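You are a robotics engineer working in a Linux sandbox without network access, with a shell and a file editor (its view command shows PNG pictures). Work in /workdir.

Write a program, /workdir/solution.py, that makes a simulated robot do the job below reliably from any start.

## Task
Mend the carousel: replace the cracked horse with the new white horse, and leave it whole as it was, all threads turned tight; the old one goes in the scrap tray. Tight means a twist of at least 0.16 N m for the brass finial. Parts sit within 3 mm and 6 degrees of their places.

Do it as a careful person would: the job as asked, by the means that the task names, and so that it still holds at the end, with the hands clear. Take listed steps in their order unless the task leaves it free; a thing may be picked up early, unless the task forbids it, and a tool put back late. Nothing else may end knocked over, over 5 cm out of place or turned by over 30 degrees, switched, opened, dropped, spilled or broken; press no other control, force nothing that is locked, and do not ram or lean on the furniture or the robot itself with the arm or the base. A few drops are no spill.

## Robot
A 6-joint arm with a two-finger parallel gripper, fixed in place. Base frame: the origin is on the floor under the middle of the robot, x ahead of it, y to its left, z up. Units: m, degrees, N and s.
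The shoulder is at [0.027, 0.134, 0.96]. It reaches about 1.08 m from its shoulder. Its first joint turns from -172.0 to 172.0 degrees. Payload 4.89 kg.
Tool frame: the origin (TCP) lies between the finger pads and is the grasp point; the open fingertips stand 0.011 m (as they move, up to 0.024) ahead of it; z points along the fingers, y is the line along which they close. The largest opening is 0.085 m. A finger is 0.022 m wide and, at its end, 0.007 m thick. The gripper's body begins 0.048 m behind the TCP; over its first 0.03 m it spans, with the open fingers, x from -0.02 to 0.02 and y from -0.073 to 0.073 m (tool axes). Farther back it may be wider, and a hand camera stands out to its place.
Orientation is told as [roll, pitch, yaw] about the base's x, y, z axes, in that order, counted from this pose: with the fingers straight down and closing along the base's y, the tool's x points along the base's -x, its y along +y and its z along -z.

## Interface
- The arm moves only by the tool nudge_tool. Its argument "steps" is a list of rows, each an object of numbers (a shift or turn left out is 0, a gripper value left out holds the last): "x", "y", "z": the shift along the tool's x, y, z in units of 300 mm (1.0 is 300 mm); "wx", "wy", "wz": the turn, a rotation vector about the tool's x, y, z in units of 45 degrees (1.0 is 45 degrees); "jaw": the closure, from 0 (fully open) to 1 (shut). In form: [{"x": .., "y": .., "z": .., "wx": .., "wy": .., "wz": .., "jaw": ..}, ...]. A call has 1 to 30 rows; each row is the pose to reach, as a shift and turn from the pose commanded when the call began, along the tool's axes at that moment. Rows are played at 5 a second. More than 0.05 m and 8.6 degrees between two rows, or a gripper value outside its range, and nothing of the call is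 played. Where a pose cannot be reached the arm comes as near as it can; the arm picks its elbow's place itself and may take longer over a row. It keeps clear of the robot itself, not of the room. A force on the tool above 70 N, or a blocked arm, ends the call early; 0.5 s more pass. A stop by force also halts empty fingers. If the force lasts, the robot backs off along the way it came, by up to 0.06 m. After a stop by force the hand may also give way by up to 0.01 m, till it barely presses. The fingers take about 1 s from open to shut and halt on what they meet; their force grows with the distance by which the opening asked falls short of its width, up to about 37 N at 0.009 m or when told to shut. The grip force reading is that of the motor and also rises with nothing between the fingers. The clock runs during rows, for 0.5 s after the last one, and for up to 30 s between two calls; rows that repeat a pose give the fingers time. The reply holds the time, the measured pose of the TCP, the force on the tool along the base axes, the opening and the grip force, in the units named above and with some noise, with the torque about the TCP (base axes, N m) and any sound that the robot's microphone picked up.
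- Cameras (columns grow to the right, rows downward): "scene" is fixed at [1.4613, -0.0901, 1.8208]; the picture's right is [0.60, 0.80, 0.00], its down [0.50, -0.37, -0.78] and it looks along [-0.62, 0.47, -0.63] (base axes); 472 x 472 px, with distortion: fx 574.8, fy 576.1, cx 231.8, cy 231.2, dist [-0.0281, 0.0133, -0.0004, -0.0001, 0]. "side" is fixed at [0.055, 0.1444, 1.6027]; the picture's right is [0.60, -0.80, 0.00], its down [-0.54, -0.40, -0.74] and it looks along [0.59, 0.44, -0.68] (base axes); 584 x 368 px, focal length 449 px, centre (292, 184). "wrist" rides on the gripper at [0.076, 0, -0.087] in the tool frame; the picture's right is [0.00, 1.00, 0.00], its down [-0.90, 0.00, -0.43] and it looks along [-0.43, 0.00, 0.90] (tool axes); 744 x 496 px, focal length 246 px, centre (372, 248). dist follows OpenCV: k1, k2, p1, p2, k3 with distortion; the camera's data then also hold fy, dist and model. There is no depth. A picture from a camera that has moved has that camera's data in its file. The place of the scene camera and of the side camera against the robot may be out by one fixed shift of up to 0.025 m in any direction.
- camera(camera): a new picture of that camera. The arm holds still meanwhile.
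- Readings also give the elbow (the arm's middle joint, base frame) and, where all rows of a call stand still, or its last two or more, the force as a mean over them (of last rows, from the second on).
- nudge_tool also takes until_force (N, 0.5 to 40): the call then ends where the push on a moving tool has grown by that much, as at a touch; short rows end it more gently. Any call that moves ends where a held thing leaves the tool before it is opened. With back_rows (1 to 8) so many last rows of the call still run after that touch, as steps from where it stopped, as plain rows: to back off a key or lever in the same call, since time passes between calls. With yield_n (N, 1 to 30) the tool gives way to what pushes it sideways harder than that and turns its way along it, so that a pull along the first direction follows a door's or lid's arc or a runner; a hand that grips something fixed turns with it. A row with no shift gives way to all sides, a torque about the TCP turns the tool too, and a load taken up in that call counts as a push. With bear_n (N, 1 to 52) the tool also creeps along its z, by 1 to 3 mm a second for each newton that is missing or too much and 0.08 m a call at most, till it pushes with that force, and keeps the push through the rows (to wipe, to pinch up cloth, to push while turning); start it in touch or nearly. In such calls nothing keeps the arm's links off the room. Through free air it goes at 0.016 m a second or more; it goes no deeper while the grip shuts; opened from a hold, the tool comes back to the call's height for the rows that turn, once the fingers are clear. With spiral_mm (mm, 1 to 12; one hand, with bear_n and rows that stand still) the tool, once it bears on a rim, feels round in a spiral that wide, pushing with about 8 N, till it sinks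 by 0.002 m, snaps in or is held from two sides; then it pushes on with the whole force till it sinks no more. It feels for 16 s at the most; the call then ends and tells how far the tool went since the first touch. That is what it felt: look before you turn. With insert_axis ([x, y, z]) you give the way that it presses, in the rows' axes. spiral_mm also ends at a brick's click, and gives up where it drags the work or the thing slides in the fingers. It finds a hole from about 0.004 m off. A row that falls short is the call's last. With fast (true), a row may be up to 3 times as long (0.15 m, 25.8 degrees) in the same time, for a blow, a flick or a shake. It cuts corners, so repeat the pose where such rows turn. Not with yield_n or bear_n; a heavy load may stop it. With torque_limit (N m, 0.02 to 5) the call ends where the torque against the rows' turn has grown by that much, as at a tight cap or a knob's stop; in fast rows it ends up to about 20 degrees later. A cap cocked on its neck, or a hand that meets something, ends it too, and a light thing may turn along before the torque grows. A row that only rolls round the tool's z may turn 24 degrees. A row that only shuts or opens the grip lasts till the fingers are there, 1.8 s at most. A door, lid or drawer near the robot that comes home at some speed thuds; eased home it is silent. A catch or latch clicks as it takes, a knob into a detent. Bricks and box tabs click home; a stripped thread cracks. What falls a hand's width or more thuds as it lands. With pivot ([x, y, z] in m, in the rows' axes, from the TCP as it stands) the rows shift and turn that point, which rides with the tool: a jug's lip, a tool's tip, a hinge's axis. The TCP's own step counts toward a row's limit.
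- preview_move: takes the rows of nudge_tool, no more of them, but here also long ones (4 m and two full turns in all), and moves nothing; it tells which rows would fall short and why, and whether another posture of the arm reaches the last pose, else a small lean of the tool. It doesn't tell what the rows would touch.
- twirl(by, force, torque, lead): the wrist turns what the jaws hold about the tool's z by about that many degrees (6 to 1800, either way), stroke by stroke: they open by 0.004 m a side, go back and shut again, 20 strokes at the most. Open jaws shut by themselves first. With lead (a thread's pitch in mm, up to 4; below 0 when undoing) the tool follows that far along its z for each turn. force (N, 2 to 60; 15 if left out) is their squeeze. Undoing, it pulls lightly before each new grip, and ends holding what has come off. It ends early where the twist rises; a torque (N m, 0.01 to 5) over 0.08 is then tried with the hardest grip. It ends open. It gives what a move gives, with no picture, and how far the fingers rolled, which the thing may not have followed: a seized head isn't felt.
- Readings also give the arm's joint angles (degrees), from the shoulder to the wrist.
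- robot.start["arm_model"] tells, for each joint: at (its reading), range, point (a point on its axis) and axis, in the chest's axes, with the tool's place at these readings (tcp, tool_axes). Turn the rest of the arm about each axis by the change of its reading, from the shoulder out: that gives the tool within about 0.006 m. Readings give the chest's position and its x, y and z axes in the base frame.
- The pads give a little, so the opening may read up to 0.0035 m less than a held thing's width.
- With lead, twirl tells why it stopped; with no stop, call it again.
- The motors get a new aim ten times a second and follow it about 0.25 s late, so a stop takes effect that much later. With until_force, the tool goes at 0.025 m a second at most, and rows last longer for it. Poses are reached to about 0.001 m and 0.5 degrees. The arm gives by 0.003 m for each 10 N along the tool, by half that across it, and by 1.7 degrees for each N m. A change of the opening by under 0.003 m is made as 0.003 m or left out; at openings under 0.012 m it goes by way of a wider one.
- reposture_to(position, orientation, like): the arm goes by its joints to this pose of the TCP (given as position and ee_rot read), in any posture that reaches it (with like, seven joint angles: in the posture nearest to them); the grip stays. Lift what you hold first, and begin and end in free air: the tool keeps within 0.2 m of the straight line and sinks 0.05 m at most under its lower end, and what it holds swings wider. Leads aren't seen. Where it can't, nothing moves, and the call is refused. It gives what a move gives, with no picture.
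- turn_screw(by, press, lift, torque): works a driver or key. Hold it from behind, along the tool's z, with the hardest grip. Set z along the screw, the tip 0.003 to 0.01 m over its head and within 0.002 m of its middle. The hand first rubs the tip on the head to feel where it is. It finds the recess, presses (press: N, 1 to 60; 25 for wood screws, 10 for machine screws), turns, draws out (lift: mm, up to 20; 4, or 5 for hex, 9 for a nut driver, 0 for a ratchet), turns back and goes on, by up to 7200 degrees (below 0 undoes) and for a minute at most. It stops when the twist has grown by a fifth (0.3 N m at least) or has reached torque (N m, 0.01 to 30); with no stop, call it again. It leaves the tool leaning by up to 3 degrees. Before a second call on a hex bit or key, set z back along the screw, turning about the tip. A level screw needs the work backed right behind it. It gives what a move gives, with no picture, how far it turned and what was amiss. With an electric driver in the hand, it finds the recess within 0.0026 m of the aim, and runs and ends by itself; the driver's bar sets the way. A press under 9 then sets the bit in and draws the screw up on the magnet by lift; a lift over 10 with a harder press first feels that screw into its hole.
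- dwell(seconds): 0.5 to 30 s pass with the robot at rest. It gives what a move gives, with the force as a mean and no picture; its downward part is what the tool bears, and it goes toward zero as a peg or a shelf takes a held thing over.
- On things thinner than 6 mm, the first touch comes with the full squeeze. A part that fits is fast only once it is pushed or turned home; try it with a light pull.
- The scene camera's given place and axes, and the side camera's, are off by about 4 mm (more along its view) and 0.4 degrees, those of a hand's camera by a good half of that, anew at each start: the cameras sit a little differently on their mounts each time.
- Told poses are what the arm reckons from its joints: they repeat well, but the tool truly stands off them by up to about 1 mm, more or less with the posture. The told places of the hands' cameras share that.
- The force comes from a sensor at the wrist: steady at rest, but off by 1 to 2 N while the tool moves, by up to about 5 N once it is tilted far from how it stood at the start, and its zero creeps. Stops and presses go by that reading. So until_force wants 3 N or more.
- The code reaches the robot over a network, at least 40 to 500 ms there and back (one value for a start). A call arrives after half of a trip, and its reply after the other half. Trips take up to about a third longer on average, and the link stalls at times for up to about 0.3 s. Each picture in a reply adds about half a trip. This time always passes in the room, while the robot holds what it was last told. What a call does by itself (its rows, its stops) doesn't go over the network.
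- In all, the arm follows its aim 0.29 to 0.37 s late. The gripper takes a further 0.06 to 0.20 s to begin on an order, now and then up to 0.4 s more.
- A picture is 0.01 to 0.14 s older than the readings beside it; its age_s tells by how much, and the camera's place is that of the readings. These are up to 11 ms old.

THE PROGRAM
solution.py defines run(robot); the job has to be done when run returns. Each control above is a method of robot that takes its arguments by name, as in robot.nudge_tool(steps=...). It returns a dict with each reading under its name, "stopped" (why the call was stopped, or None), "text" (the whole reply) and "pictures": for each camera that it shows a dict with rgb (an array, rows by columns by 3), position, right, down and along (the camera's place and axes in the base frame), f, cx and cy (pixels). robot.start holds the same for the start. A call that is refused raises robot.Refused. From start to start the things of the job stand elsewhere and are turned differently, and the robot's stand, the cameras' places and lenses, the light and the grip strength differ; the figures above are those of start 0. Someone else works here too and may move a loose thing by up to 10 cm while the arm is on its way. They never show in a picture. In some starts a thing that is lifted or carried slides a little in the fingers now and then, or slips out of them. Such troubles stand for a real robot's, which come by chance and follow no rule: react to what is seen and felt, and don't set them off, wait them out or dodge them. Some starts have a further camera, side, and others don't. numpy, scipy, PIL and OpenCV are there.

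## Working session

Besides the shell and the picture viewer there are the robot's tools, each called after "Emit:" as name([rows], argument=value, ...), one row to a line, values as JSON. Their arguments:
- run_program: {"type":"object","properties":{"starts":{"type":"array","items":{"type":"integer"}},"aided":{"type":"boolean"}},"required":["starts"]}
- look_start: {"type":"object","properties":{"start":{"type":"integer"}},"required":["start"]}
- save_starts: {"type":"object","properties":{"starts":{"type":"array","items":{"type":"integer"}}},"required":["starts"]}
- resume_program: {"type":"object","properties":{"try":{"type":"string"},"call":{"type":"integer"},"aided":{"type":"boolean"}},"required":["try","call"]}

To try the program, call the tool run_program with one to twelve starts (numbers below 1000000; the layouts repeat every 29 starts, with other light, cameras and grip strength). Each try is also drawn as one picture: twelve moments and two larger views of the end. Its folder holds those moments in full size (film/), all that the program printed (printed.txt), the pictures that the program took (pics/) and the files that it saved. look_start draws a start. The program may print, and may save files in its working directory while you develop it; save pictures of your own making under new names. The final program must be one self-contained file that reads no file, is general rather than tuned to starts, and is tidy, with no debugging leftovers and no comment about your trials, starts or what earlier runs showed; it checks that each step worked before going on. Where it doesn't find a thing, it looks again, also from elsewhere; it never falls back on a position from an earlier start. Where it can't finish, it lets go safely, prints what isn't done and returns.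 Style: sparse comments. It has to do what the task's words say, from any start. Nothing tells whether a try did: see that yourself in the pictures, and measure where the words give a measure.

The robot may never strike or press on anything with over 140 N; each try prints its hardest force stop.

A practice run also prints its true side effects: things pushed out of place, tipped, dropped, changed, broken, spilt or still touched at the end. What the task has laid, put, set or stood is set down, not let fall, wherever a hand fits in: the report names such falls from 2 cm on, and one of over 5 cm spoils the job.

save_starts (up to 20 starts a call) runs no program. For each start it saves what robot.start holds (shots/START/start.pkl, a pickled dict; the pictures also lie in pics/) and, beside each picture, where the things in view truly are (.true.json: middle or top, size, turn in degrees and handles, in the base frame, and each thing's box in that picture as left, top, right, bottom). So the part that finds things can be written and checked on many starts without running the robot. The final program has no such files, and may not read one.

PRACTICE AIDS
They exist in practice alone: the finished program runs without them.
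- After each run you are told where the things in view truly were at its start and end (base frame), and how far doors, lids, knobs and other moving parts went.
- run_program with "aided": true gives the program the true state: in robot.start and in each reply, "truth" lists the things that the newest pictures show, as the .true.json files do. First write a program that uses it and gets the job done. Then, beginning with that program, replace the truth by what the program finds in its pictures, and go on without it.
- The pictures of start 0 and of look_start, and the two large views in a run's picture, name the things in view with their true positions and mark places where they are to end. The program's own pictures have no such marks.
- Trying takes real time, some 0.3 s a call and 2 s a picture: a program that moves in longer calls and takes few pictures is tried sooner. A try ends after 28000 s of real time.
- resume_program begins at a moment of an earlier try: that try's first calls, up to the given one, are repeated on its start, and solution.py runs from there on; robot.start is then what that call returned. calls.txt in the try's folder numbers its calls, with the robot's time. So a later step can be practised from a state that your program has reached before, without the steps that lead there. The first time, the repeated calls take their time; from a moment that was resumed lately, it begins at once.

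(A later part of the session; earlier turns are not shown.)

View /workdir/dev/m1.png

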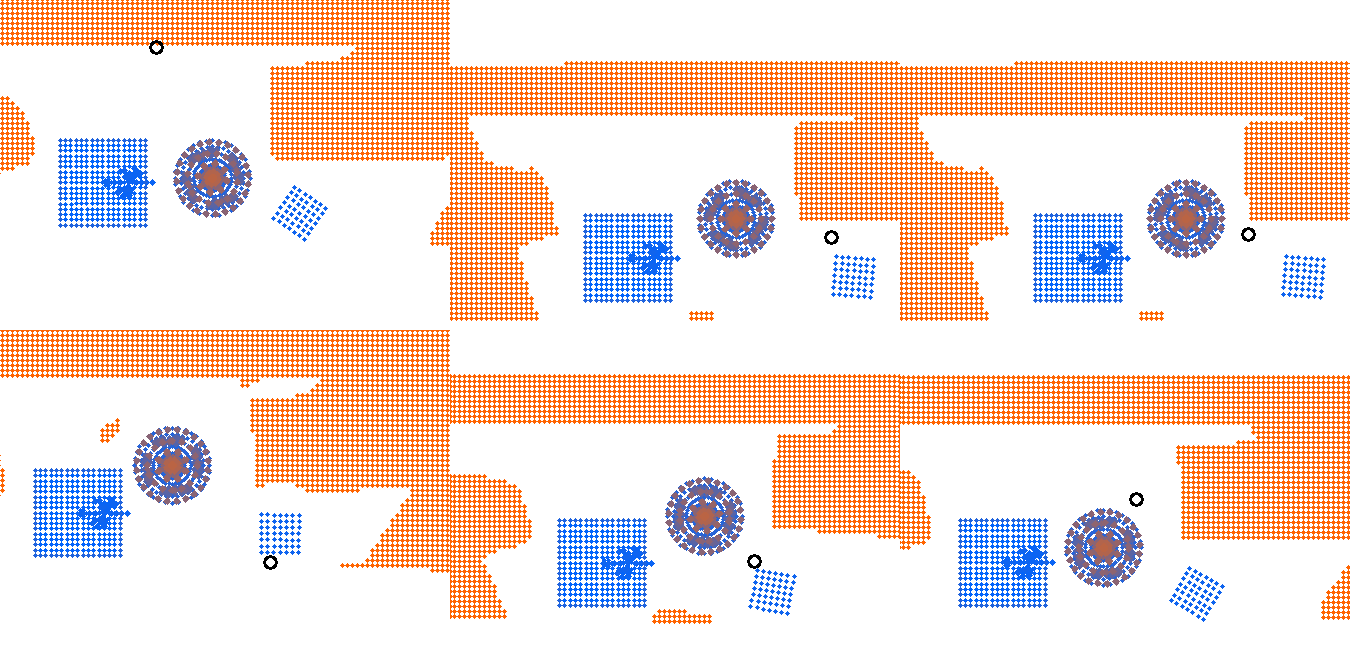

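```bash
cd /workdir; wc -l src/*.py; cat src/p0_head.py; cat src/p3_arm.py
```

```text
   15 src/p0_head.py
  284 src/p1_geom.py
  454 src/p2_parts.py
  153 src/p3_arm.py
  127 src/p4_room.py
  391 src/p5_job.py
  456 src/p6_steps.py
 1880 total
"""Mend the carousel: swap the cracked horse for the new one and close it up again.

Every part is located by fitting a small 3D edge model to pictures of the hand camera.
Each step is checked by sight or touch and repeated if it did not work.
"""
from contextlib import suppress
from copy import copy
from itertools import chain, product, takewhile

import cv2
import numpy as np
from scipy.spatial.transform import Rotation

MM = 0.001
EX, EY, EZ = np.eye(3)


# ---------------------------------------------------------------- the arm

SHOULDER = np.array([0.06, 0.0, 0.96])
ARM_SPAN, ARM_SIDE, WRIST_SIDE, WRIST_STEP, HAND_LENGTH = 0.811, 0.134, 0.127, 0.100, 0.242
ARM_NEAR, ROLL_LIMIT, FULL_OPENING = 0.355, 168.0, 0.085
DOWN = np.diag([-1.0, 1.0, -1.0])


class Trouble(Exception):
    """A step did not work out."""


class Lost(Trouble):
    """A part cannot be found or got at."""


def hand(p, yaw, tilt=0.0):
    """A tool pose: the camera looks towards yaw, and the fingers point that way by tilt."""
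    return Pose(p, turned(EZ, yaw) @ turned(EY, -tilt) @ DOWN)


def backed(tool, by):
    return Pose(tool.p - by * tool.R[:, 2], tool.R)


def outward(point):
    return bearing(point - SHOULDER)


def joints(tool):
    """The reach to spare, and the angles of the first and the last joint."""
    wrist = tool.p - HAND_LENGTH * tool.R[:, 2] - SHOULDER
    first = bearing(wrist) - np.degrees(np.arcsin(ARM_SIDE / max(gap(wrist, (0, 0)), ARM_SIDE)))
    across = heading(first + 90)
    out = unit(np.cross(tool.R[:, 2], across))
    reach = ARM_SPAN - np.linalg.norm(wrist - ARM_SIDE * across - WRIST_STEP * out)
    return reach, first, bearing((-out @ tool.R[:, 0], out @ tool.R[:, 1]))


def spare(tool):
    reach, _, last = joints(tool)
    return min(reach, (ROLL_LIMIT - abs(last)) * MM, gap(backed(tool, HAND_LENGTH).p, SHOULDER) - ARM_NEAR)


def eased(tool):
    """The same pose, leaning outward as far as it takes to reach it."""
    axis = np.cross(heading(outward(tool.p)), EZ)
    for lean in range(0, 46, 3):
        pose = Pose(tool.p, turned(axis, lean) @ tool.R)
        if joints(pose)[0] > 0.004:
            break
    return pose


def to_state(tool):
    """Place, swing away from the vertical, and the yaw that the last joint can get to."""
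    swing = unit(np.cross(tool.R[:, 2], EZ)) * np.degrees(np.arccos(np.clip(-tool.R[2, 2], -1, 1)))
    yaw = Pose(tool.p, turned(swing, -1) @ tool.R @ DOWN).yaw
    _, first, last = joints(tool)
    return np.r_[tool.p, swing[:2], first - last + wrap(yaw - first + last)]


def from_state(state):
    return Pose(state[:3], turned(np.r_[state[3:5], 0], 1) @ turned(EZ, state[5]) @ DOWN)


def waypoints(poses, pace, swing):
    states, way = [to_state(pose) for pose in poses], []
    for a, b in zip(states, states[1:]):
        count = int(max(np.linalg.norm((b - a)[:3]) / pace, np.linalg.norm((b - a)[3:]) / swing)) + 1
        way += list(np.linspace(a, b, count + 1)[1:])
    return way


class Arm:
    """Rows count from the commanded pose, which is not told: aim estimates it from the readings."""

    def __init__(self, robot):
        self.robot, self.mount, self.balance = robot, np.zeros(6), np.ones(3)
        self.note(robot.start)

    def note(self, reply, aim=None):
        self.reply, self.width = reply, reply['width']
        self.tool = Pose(reply['position'],
                         Rotation.from_euler('xyz', reply['ee_rot'], degrees=True).as_matrix() @ DOWN)
        if aim is None or reply['stopped'] or not close(aim, self.tool, 0.004, 3):
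            self.aim, self.doubt = self.tool, 4.0
        else:
            gain = self.doubt / (1 + self.doubt)
            self.aim, self.doubt = moved(aim, gain * between(aim, self.tool)), gain + 0.1

    def play(self, moves, opening=None, **options):
        """Plays rows of shift (m) and turn (degrees) in the tool's axes. Tells if it was stopped."""
        jaw = {} if opening is None else {'jaw': 1 - opening / FULL_OPENING}
        scale = np.repeat([0.3, 45.0], 3)
        rows = [dict(zip(('x', 'y', 'z', 'wx', 'wy', 'wz'), (move / scale).tolist()), **jaw) for move in moves]
        aim = None if 'bear_n' in options else moved(self.aim, moves[-1])
        self.note(self.robot.nudge_tool(steps=rows, **options), aim)
        return bool(self.reply['stopped'])

    def follow(self, poses, pace, opening=None, **options):
        start, way = to_state(self.aim), waypoints([self.aim, *poses], pace, 7.5)
        while way:
            part = list(takewhile(lambda state: np.linalg.norm((state - start)[3:]) < 160, way[:29]))
            way, start = way[len(part):], part[-1]
            if self.play([between(self.aim, from_state(state)) for state in part + [start]], opening, **options):
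                return True
        return False

    def go(self, *poses, pace=0.04, opening=None):
        if spare(poses[-1]) < -0.004:
            raise Trouble('a pose is out of reach')
        if self.follow(poses, pace, opening):
            raise Trouble(self.reply['stopped'])
        if not close(self.tool, poses[-1], 0.008, 6):
            raise Trouble('the arm fell short')

    def settle(self, pose):
        for _ in range(3):
            if not close(self.tool, pose, 0.0006, 0.7):
                self.go(pose, pace=0.015)

    def touch(self, pose, force=3.0, pace=0.002):
        """Moves slowly towards the pose. Tells whether something was met on the way."""
        return self.follow([pose], pace, until_force=force)

    def roll(self, degrees, advance=0.0, step=24.0, **options):
        """Turns about the tool's z; clockwise from above is positive. Tells if it was stopped."""
        count = int(abs(degrees) / step) + 1
        shares = np.minimum(np.arange(1, count + 2) / count, 1)
        return self.play(shares[:, None] * (0, 0, advance, 0, 0, degrees), **options)

    def twirl(self, **options):
        self.note(self.robot.twirl(**options))
        return self.reply['stopped'] or ''

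    def jaws(self, opening):
        self.play([np.zeros(6)], opening)

    def feel(self, seconds=0.5):
        """The mean force, with the arm at rest."""
        self.note(self.robot.dwell(seconds=seconds), self.aim)
        return np.array(self.reply.get('mean force', self.reply['force']))

    def look(self):
        for _ in range(3):
            self.picture = self.robot.camera(camera='wrist')['pictures']['wrist']
            if np.linalg.norm(self.tool(CAMERA_AT) - self.picture['position']) < 0.001:
                break
            self.feel()
        return View(self.picture, self.width, self.mount, self.balance)
```

```bash
cd /workdir; cat src/p4_room.py
```

```text
# ---------------------------------------------------------------- the sideboard
# Obstacles are clouds of points, each the top of something that stands on the sideboard.

TALL = 0.27


def disc(point, radius, height):
    r, angle = np.meshgrid(np.linspace(0, radius, int(radius / 0.015) + 2), np.arange(0, 360, 10))
    return at_height(point, TABLE + height) + (r[..., None] * heading(angle)).reshape(-1, 3)


def slab(pose, half, rim, middle):
    steps = np.linspace(-half, half, int(half / 0.005))
    return pose([(x, y, rim if max(abs(x), abs(y)) == half else middle) for x in steps for y in steps])


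def shell(pose, balls):
    ways = np.vstack([np.eye(3), -np.eye(3)])
    return (pose(balls[:, :3])[:, None] + balls[:, None, 3:] * ways).reshape(-1, 3)


def placed(pose, balls):
    return np.c_[pose(balls[:, :3]), balls[:, 3]]


def arm_balls(tool, opening):
    """Balls that enclose the hand, the wrist and the end of the forearm; the first four are the fingertips."""
    half = opening / 2 / MM
    tips = [(x, side * (half + 3), 18, 6) for x in (-6, 6) for side in (-1, 1)]
    links = [(0, side * y, z, r) for side in (-1, 1)
             for y, z, r in ((half + 4, 0, 11), (half + 12, -20, 20), (half / 2 + 30, -60, 32))]
    body = [(0, 0, -95, 45), (76, 0, -97, 36), (0, 0, -160, 52), (0, 0, -240, 75)]
    across = heading(joints(tool)[1] + 90)
    bend = backed(tool, HAND_LENGTH).p - WRIST_STEP * unit(np.cross(tool.R[:, 2], across))
    end = bend - WRIST_SIDE * across
    forearm = end + np.outer((0.09, 0.18, 0.27), unit(SHOULDER - end) + 0.15 * EZ)
    return np.vstack([placed(tool, MM * np.array(tips + links + body)), tagged([bend, end], 0.075),
                      tagged(forearm, 0.058)])


def tip_height(tool, opening):
    corners = [(x, side * (opening / 2 + 0.007), fingertips(opening)) for x in (-0.011, 0.011) for side in (-1, 1)]
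    return tool(corners)[:, 2].min()


def nearby(balls, obstacles):
    low, high = (balls[:, :3] - balls[:, 3:]).min(0) - 0.03, (balls[:, :2] + balls[:, 3:]).max(0) + 0.03
    return obstacles[(obstacles > low).all(1) & (obstacles[:, :2] < high).all(1)]


def clearance(balls, obstacles):
    apart = balls[:, None, :3] - nearby(balls, obstacles)
    apart[..., 2] = np.maximum(apart[..., 2], 0)
    return (np.linalg.norm(apart, axis=2) - balls[:, 3:]).min(initial=1.0)


def lift_over(balls, obstacles):
    """By how much the balls must go up, or may come down, to just touch the obstacles."""
    apart = nearby(balls - (0, 0, 1, 0), obstacles) - balls[:, None, :3]
    chord = balls[:, 3:] ** 2 - (apart[..., :2] ** 2).sum(2)
    return (apart[..., 2][chord > 0] + np.sqrt(chord[chord > 0])).max(initial=-1.0)


def ease(tool, obstacles, opening):
    """The smallest margin that the arm has in this pose: to its reach, the top and the obstacles."""
    if tool.R[2, 2] > -0.3:
        return -1.0
    balls = arm_balls(tool, opening)
    margin = min(spare(tool), spare(raised(tool, 0.04)), (balls[4:, 2] - balls[4:, 3]).min() - TABLE)
    return min(margin, clearance(balls, obstacles)) if margin > 0 else -1.0


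class Room:
    """What the pictures, taken from above the sideboard, show of its bare top."""

    def __init__(self, views, centre):
        self.chart = Chart(centre, 0.65, 0.005)
        self.blue = np.zeros(self.chart.xy.shape[:2], np.uint8)
        self.known = np.zeros_like(self.blue, bool)
        self.see(*views)
        points = self.chart.xy[self.bare > 0]
        _, size, angle = cv2.minAreaRect(points.astype(np.float32))
        away = outward(at_height(centre, 0))
        self.facing = away + wrap(angle + 90 * (size[0] > size[1]) - away, 180)
        self.depth = self.chart.xy @ heading(self.facing)[:2]
        self.front, self.back = self.depth[self.bare > 0].min(), self.depth[self.bare > 0].max()

    def see(self, *views):
        for view in views:
            self.blue |= bare_table(*self.chart.look(view, TABLE)) > 0.5
        bare = cv2.medianBlur(self.blue, 3)
        _, labels, stats, _ = cv2.connectedComponentsWithStats(cv2.dilate(bare, np.ones((7, 7))))
        if len(stats) < 2:
            raise Trouble('the sideboard is not seen')
        self.bare = bare * (labels == 1 + stats[1:, cv2.CC_STAT_AREA].argmax())

    def explain(self, point, radius):
        """What hides the top round this point is a known thing."""
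        self.known |= self.chart.distance(point) < radius

    def open(self):
        """The cells where a fallen part could lie."""
        near_bare = cv2.dilate(self.bare, np.ones((7, 7))) > 0
        return near_bare | self.known & (self.depth > self.front) & (self.depth < self.back)

    def off_wall(self, tool, balls):
        """The pose, moved out from the wall until the balls clear it."""
        towards = heading(self.facing)
        excess = (balls[:, :3] @ towards + balls[:, 3]).max() - self.back + 0.01
        return Pose(tool.p - max(excess, 0) * towards, tool.R)

    def free(self, obstacles):
        """For each cell, the radius of bare top round it."""
        bare = self.bare * (self.depth > self.front)
        cells = np.round((obstacles[:, :2] - self.chart.xy[0, 0]) / self.chart.cell).astype(int)
        bare[tuple(np.clip(cells, 0, len(bare) - 1).T[::-1])] = 0
        return cv2.distanceTransform(bare, cv2.DIST_L2, 5) * self.chart.cell

    def obstacles(self):
        """The wall, and whatever else hides the top; that is taken to be tall."""
        wall = (self.depth > self.back - 0.008) & (self.depth < self.back + 0.1)
        unknown = (self.depth > self.front + 0.015) & (self.bare == 0) & ~self.known & (self.depth <= self.back)
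        unknown = cv2.morphologyEx(np.uint8(unknown), cv2.MORPH_OPEN, np.ones((3, 3)))
        tops = np.dstack([self.chart.xy, TABLE + np.where(wall, 2.0, TALL * unknown)])[::2, ::2]
        return tops[tops[..., 2] > TABLE]
```

```bash
cd /workdir; cat src/p5_job.py
```

```text
# ---------------------------------------------------------------- handling the parts

CRUISE, CARRY = 1.06, TABLE + 0.064
FINIAL_TCP, HUB_PINCH, POLE_PINCH = 0.0259, 0.0425, 0.093
SWINGS = np.array(sorted(range(-180, 180, 20), key=abs))
NUDGES = 0.0013 * np.vstack([np.zeros((2, 3)), heading(np.array([0, 180, 90, 270])),
                             1.6 * heading(np.array([45, 225, 135, 315]))])


def finial_grip(point, yaw):
    return hand(point + FINIAL_TCP * EZ, yaw)


def hub_grip(point, yaw):
    return backed(hand(point + HUB_PINCH * EZ, yaw, 15), fingertips(HUB_WIDTH))


def pole_grip(horse, swing, tilt):
    return backed(hand(horse(POLE_PINCH * EZ), horse.yaw + 90 + swing, tilt), 0.015)


def low_grips(pinch, yaw, width, floor):
    """Grips with the fingertips on a point just above the floor, closing across that bearing."""
    for side, tilt in ((0, -40), (0, -55), (180, 30), (180, 42), (0, -20), (180, 0), (0, 0), (0, 30), (180, -20),
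                       (180, -40)):
        tool = backed(hand(pinch, yaw + side, tilt), fingertips(width) - 0.009)
        yield raised(tool, max(floor(pinch) + 0.002 - tip_height(tool, width), 0))


def rests(part, point, attitudes, yaw):
    """Poses of the part at rest on the point: each of the attitudes, turned ever farther from the yaw."""
    return [part.resting(point, turned(EZ, yaw + swing) @ R) for R in attitudes for swing in SWINGS]


class Finial(Loose):
    width, balls, marks, middle = FINIAL_WIDTH, FINIAL_BALLS, FINIAL_MARKS, FINIAL_GRIP / 2 * EZ
    footprint, doubt, trust, askews = 0.03, 0.0025, 0.63, (0, 25, -25, 55, -55, 90)
    grip = staticmethod(finial_grip)

    def holds(self, pose, askew, floor):
        return [(tool, self.width) for tool in low_grips(pose(self.middle), pose.course + askew, self.width, floor)]

    def lying(self):
        """Attitudes in which it stays down."""
        return [self.tipped(123), self.tipped(90)]

    def standing(self):
        """Attitudes in which it stands, or from which it rights itself."""
        return [self.tipped(lean) for lean in (0, 15, 28, 38)]


class Canopy(Loose):
    width, balls, marks, middle = HUB_WIDTH, CANOPY_BALLS, CANOPY_MARKS, 0.02 * EZ
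    footprint, grain = CANOPY_RADIUS + 0.006, 3
    grip = staticmethod(hub_grip)

    def holds(self, pose, askew, floor):
        """By the hub, by the rim from above and below, or by the hem from inside and outside."""
        rim = [backed(hand(0.055 * heading(a) + 0.0112 * EZ, a + 180 + askew, 106) @ upright(0 * EZ, side),
                      fingertips(0.013)) for a in SWINGS for side in (90, -90)]
        hem = [backed(hand(HEM * heading(a) + 0.008 * EZ, a + side, 180), fingertips(0))
               for a in SWINGS for side in (90, -90)]
        grips = ([hub_grip(0 * EZ, yaw) for yaw in SWINGS], self.width), (rim, 0.013), (hem, 0.003)
        return [(pose @ tool, width) for tools, width in grips for tool in tools
                if tip_height(pose @ tool, width + 0.014) > floor((pose @ tool).p) + 0.002]

    def lying(self):
        return [self.tipped(145)]

    def standing(self):
        return [self.tipped(0)] + [self.tipped(lean) @ turned(EZ, roll)
                                   for lean in (52, 60) for roll in (0, 30, -30, 60, -60)]


class Horse(Loose):
    width, balls, marks, middle = POLE_WIDTH, HORSE_BALLS, HORSE_MARKS, 0.06 * EZ
    footprint, askews = 0.06, (0, 25, -25, 45, -45)
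    grip = staticmethod(finial_grip)

    def holds(self, pose, askew, floor):
        """By the top of the pole, or by the peg."""
        body = shell(pose, self.balls[(self.balls[:, 2] > 0.028) & (self.balls[:, 2] < 0.066)])
        return [(tool, self.width) for height in (0.088, 0.003)
                for tool in low_grips(pose(height * EZ), pose.course + askew, self.width, floor)
                if clearance(arm_balls(tool, self.width + 0.014), body) > 0]

    def lying(self):
        """On its side if the hand allows; else so that it topples onto its side, or as it is."""
        return [leaning(lean, side * roll) for lean, roll in ((80, 90), (90, 90), (90, 50), (90, 130))
                for side in (1, -1)] + [self.tipped(self.pose.lean)] * (self.pose.lean > 60)


class Bench:
    """The arm, the things on the sideboard, and ways to find, take and place them."""

    def __init__(self, robot):
        self.arm = Arm(robot)
        self.base = Part('carousel', base_model, base_guesses, 90)
        self.block = Part('block', block_model, block_guesses, 90)
        self.tray = Part('tray', tray_model, tray_guesses, 90, 0.45)
        self.canopy = Canopy('canopy', canopy_model, canopy_guesses, 60)
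        self.finial = Finial('finial', finial_model, finial_guesses, 0.01, 0.45)
        self.old, self.new = Horse('cracked horse', horse_model), Horse('new horse', horse_model)
        self.centre = self.room = self.socket = self.held = self.grasp = self.span = None
        self.tried = []

    # ---- what stands where

    def shapes(self, *without):
        """A cloud of points for each of the carousel's upper parts, wherever it is."""
        clouds = {'column': np.vstack([disc(self.centre, 0.019, z) for z in (DECK, 0.145)]),
                  'rod': np.vstack([disc(self.centre, 0.004, z) for z in (0.145, ROD_TOP)]),
                  self.new: np.vstack([disc(self.block.pose.p, 0.03, z) for z in (0.03, 0.107)])}
        if self.socket is None:
            clouds['horses'] = np.vstack([disc(self.centre, 0.06, z) for z in (DECK, 0.142)])
        else:
            clouds.update({k: shell(socket_pose(self.base.pose, self.socket + k), HORSE_BALLS) for k in (1, 2, 3)})
        clouds.update({part: shell(part.pose, part.balls)
                       for part in (self.canopy, self.finial, self.old, self.new) if part.pose})
        return [cloud for part, cloud in clouds.items() if part not in (self.held, *without)]

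    def obstacles(self, *without):
        flats = [slab(part.pose, *size) for part, size in ((self.tray, (TRAY_HALF, TRAY_TOP, TRAY_FLOOR)),
                                                           (self.block, (BLOCK_HALF, BLOCK_TOP, BLOCK_TOP)))
                 if part not in without]
        return np.vstack([self.room.obstacles(), disc(self.centre, CANOPY_RADIUS, DECK), *flats,
                          *self.shapes(*without)])

    def floor(self, points):
        """The heights at which a thing would lie there."""
        height = DECK * (np.linalg.norm((points - self.centre)[..., :2], axis=-1) < CANOPY_RADIUS)
        for part, half, top in ((self.tray, TRAY_HALF, TRAY_FLOOR), (self.block, BLOCK_HALF, BLOCK_TOP)):
            height = np.where(np.abs(part.pose.inv()(points)[..., :2]).max(-1) < half, top, height)
        return TABLE + height

    def parking(self, part, taken=()):
        """The best free spot for a part: roomy, near the carousel and well back from the front edge."""
        obstacles, room = self.obstacles(part), self.room
        free = room.free(np.vstack([obstacles, *taken]))[::3, ::3] - part.footprint
        costs = 0.04 * room.chart.distance(self.centre) + 0.1 * np.maximum(room.front + 0.2 - room.depth, 0)
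        best, spot = -1.0, None
        for xy, margin, cost in zip(room.chart.xy[::3, ::3][free > 0], free[free > 0], costs[::3, ::3][free > 0]):
            point = at_height(xy, TABLE)
            for swing in (0, 30, -30):
                if min(0.025, margin) - cost > best:
                    tool = part.grip(point, outward(point) + swing)
                    space = min(0.025, margin, ease(tool, obstacles, part.width + 0.016))
                    if space > 0.002 and space - cost > best:
                        best, spot = space - cost, (point, outward(point) + swing)
        if spot is None:
            raise Trouble(f'there is no room for the {part.name}')
        return spot

    def parked(self, part, attitudes, taken=()):
        """Poses in those attitudes on up to three free spots."""
        points = []
        with suppress(Trouble):
            for _ in range(3):
                points.append(self.parking(part, [*taken, *(disc(point, 0.02, 0) for point in points)])[0])
        return [pose for point in points for pose in rests(part, point, attitudes, self.room.facing + 180)]

    # ---- getting about and looking

    def travel(self, target, opening=None, height=CRUISE):
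        arm, way = self.arm, []
        if gap(arm.tool.p, target.p) > 0.02 or not close(Pose(target.p, arm.tool.R), target, 1.0, 45):
            ends = [eased(raised(end, max(height - end.p[2], 0))) for end in (arm.aim, target)]
            way = ends[:1] * 2 + [from_state(state) for state in waypoints(ends, 0.04, 7.4)] + ends[1:]
        if self.room:
            way = [self.room.off_wall(tool, arm_balls(tool, opening or arm.width)) for tool in way]
        arm.go(*way, target, opening=opening)

    def carry(self, target):
        """Takes the held part to the tool pose, no higher than what stands on the way calls for."""
        arm = self.arm
        load = placed(self.grasp, self.held.balls) + (0, 0, 0, 0.012)
        obstacles = self.obstacles()
        obstacles = obstacles[obstacles[:, 2] < TABLE + 1]
        way, heights = [], []
        for tool in [arm.aim] + [from_state(state) for state in waypoints([arm.aim, target], 0.025, 12)]:
            tool = self.room.off_wall(tool, np.vstack([arm_balls(tool, self.span), placed(tool, load)]))
            balls = np.vstack([arm_balls(tool, self.span) + (0, 0, 0, 0.003), placed(tool, load)])
            sunk = TABLE - (balls[:, 2] - balls[:, 3])[-len(load):].min()
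            way.append(tool)
            heights.append(tool.p[2] + np.clip(lift_over(balls, obstacles), sunk + 0.008, sunk + ROD_TOP - 0.005))
        heights = np.array([max(heights[max(k - 1, 0):k + 2]) for k in range(len(way))])
        heights = np.minimum(np.maximum.accumulate(heights), np.maximum.accumulate(heights[::-1])[::-1])
        heights[0], heights[-1] = max(heights[0], way[0].p[2]), max(heights[-1], way[-1].p[2])
        arm.go(*(eased(Pose(at_height(tool.p, z), tool.R)) for tool, z in zip(way, heights)), target, pace=0.03)

    def look(self):
        view = self.arm.look()
        if self.held:
            self.check_grip()
            self.held.pose = self.held.in_hand(view, self.arm.tool @ self.grasp)
            self.grasp = self.arm.tool.inv() @ self.held.pose
        return view

    def overviews(self):
        away = outward(self.centre)
        for back, side, z in ((0.12, 0, 1.17), (0.12, 0.18, 1.17), (0.14, -0.18, 1.17), (0.22, 0, 1.26)):
            point = self.centre - back * heading(away) + side * heading(away + 90)
            yield eased(hand(at_height(point, z), outward(point) + 20))

    def search(self, part):
        for stance in self.overviews():
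            self.travel(stance, None if self.held else FULL_OPENING)
            view = self.arm.look()
            if part.spot(view, self.centre):
                return view
        raise Lost(f'the {part.name} is not found')

    def sight(self, part, stance, opening=None, height=CRUISE):
        """Goes to the stance that belongs to the part's place, until the part is seen to be there."""
        for _ in range(5):
            before = part.pose
            self.travel(stance(), opening, height)
            view = self.look()
            if not part.spot(view):
                self.search(part)
            elif gap(part.pose.p, before.p) < 0.008 and abs(wrap(part.pose.yaw - before.yaw)) < 10:
                return view
        raise Trouble(f'the {part.name} does not stay put')

    def close_ups(self, part, point):
        """Pictures of the point from three sides, with the other parts blanked out."""
        others, obstacles, chosen, views = self.obstacles(part), self.obstacles(), [], []

        def blocked(stance):
            return clearance(tagged(np.linspace(stance(CAMERA_AT), point + 0.015 * EZ, 20)[:-2], 0.006), others) < 0

        stances = [backed(hand(point, outward(point) + swing, tilt), distance + 0.04 * part.grain)
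                   for distance in (0.07, 0.15, 0.24) for tilt in (10, 30, -10) for swing in SWINGS[:-3]]
        for stance in sorted((tool for tool in stances if ease(tool, obstacles, 0.045) > 0.012), key=blocked):
            side = unit(stance(CAMERA_AT) - point)
            if len(chosen) < 3 and all(side @ unit(other(CAMERA_AT) - point) < 0.9 for other in chosen):
                chosen.append(stance)
        for stance in sorted(chosen, key=lambda tool: abs(to_state(tool)[5] - to_state(self.arm.tool)[5])):
            self.travel(stance, 0.045)
            views.append(self.look())
            for cloud in self.shapes(part) if part is not self.canopy else ():
                views[-1].hide(cloud)
        return views

    def locate(self, part):
        """Finds a part wherever and however it has come to rest."""
        along, back = heading(self.room.facing + 90), heading(self.room.facing)
        middle = self.centre + ((self.room.front + self.room.back) / 2 - self.centre @ back) * back
        places = [part.pose(part.middle)] + [middle + side * along + depth * back for side, depth in (
            (0.16, 0.1), (0.12, -0.12), (-0.16, -0.08), (-0.1, 0.14), (0.4, 0.08), (0.4, -0.12), (-0.4, -0.12))]
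        visited = []
        while places and len(visited) < 14:
            here = at_height(places.pop(0), TABLE + 0.01)
            visited.append(here)
            views = self.close_ups(part, here)
            found = part.sightings(views, here, self.room, self.floor) if len(views) > 1 else []
            if found and found[0].support > 0.35 + 3 * gap(found[0](part.middle), here) / part.grain:
                part.pose = found[0]
                return
            hints = [pose(part.middle) for pose in found if pose.support > 0.2]
            places[:0] = [hint for hint in hints if min(gap(hint, place) for place in visited) > 0.015][:1]
        raise Lost(f'the {part.name} is not found')

    # ---- holding

    def check_grip(self):
        if self.arm.width < 0.4 * self.span:
            part, self.held = self.held, None
            part.pose, part.fallen = self.arm.tool @ self.grasp, True
            if part is not self.canopy:
                part.pose = upright(at_height(part.pose(part.middle), TABLE))
            raise Trouble(f'the {part.name} is not in the fingers')

    def grip(self, part, tool, span=None):
        """Closes on the part. Without a span it is the usual grip, whose width is checked."""
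        arm = self.arm
        arm.settle(backed(tool, 0.02))
        if arm.touch(tool, 4.0, 0.005):
            arm.go(backed(tool, 0.03))
            raise Trouble(f'the fingers met something on their way to the {part.name}')
        arm.settle(tool)
        arm.jaws(0.0)
        self.held, self.grasp, self.span = part, arm.tool.inv() @ part.pose, span or part.width
        self.grasp.p[1] *= part is not self.finial
        self.check_grip()
        if not span and abs(arm.width - part.width) > 0.0028:
            part.fallen = True
            self.release()
            raise Trouble(f'the {part.name} is not gripped properly')

    def release(self):
        arm, part = self.arm, self.held
        part.pose, self.held = arm.tool @ self.grasp, None
        arm.jaws(max(arm.width, self.span) + 0.016)
        arm.go(eased(backed(arm.tool, 0.03 if self.span == part.width else 0.06)), pace=0.015)

    def tool_for(self, place):
        return place @ self.grasp.inv()

    def plan(self, part, pose, goals, askew=0, least=0.002):
        """A grip and its span with which the part, lying in that pose, can be taken to one of the goals."""
        obstacles = self.obstacles(part)
        holds = [(pose.inv() @ tool, tool, span) for tool, span in part.holds(pose, askew, self.floor)
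                 if all(ease(backed(tool, by), obstacles, span + 0.014) > least for by in (0, 0.03))
                 and not any(close(tool, other, 0.004, 10) for other in self.tried)]
        return next(((tool, span) for goal, (hold, tool, span) in product(goals, holds)
                     if ease(goal @ hold, obstacles, span + 0.014) > 0.007), None)

    def stops(self, part, goals):
        """Ways to lay the part down from which it can be taken to one of the goals."""
        return (stop for stop in self.parked(part, part.lying()) if self.plan(part, stop, goals))

    def pick_up(self, part, goals):
        hold = self.plan(part, part.pose, goals)
        if not hold:
            aims = goals + list(self.stops(part, goals))
            plans = (self.plan(part, part.pose, aims, askew, least)
                     for least in (0.002, -0.006) for askew in part.askews)
            hold = next(filter(None, plans), None)
        if not hold:
            raise Lost(f'the {part.name} lies where the fingers cannot get at it')
        tool, span = hold
        self.tried.append(tool)
        self.travel(backed(tool, 0.03), span + 0.014)
        self.grip(part, tool, span)
        self.arm.go(raised(self.arm.tool, 0.012), pace=0.006)
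        self.tried.pop()

    def reachable(self, goals):
        """The first goal at which the held part can be set down, or else a stop on the way there."""
        part, obstacles = self.held, self.obstacles()
        for goal in chain(goals, self.stops(part, goals)):
            if ease(self.tool_for(goal), obstacles, self.span + 0.014) > 0.003:
                return goal
        raise Trouble(f'there is no way to set the {part.name} down')

    def lay(self, goal):
        """Sets the held part down; the fingertips stay off the floor."""
        arm = self.arm
        self.carry(self.tool_for(raised(goal, 0.025)))
        self.look()
        tool = self.tool_for(goal)
        leeway = tip_height(tool, self.span + 0.016) - self.floor(tool.p) - 0.002
        arm.go(raised(tool, 0.014), pace=0.02)
        if not arm.touch(raised(tool, -min(leeway, 0.014))) and leeway > 0.014 and goal.lean < 10:
            raise Trouble(f'the {self.held.name} found nothing to rest on')
        self.check_grip()
        self.release()

    def stand(self, part, taken=()):
        """Sees to it that the finial or the canopy stands free on the sideboard; gives the yaw to take it with."""
        part.fallen = True
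        for _ in range(6):
            if not self.held:
                self.locate(part)
                pose, obstacles = part.pose, self.obstacles(part)
                for yaw in outward(pose.p) + np.array([0, 30, -30]):
                    if pose.lean < 12 / part.grain and pose.p[2] < TABLE + 0.003 \
                            and ease(part.grip(pose.p, yaw), obstacles, 0.045) > 0.002:
                        part.pose, part.fallen = upright(at_height(pose.p, TABLE), pose.yaw), False
                        return yaw
            goals = self.parked(part, part.standing(), taken)
            if not self.held:
                self.pick_up(part, goals)
            self.lay(self.reachable(goals))
        raise Lost(f'the {part.name} does not stand up')

    def seat(self, place, depth, holder):
        """Lowers the held part by depth into place(), feeling round where it lands on the rim."""
        arm, part = self.arm, self.held
        for nudge in NUDGES:
            arm.settle(raised(self.tool_for(Pose(place().p + nudge, place().R)), depth + 0.003))
            rest = arm.feel()
            for _ in range(4):
                arm.touch(raised(self.tool_for(Pose(place().p + nudge, place().R)), -0.004))
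                push = at_height(arm.feel() - rest, 0)
                self.check_grip()
                if (arm.tool @ self.grasp).p[2] > place().p[2] + 0.0015:
                    self.look()
                left = (arm.tool @ self.grasp).p[2] - place().p[2]
                if left < (0.0015 if depth < 0.02 else 0.003):
                    return
                if left > depth - 0.003:
                    break
                nudge = nudge + 0.0005 * unit(push)
                arm.go(raised(self.tool_for(Pose(place().p + nudge, place().R)), left + 0.001), pace=0.005)
            arm.go(raised(arm.aim, depth + 0.005 - left), pace=0.01)
            holder.spot(self.look())
        raise Trouble(f'the {part.name} does not go in')
```

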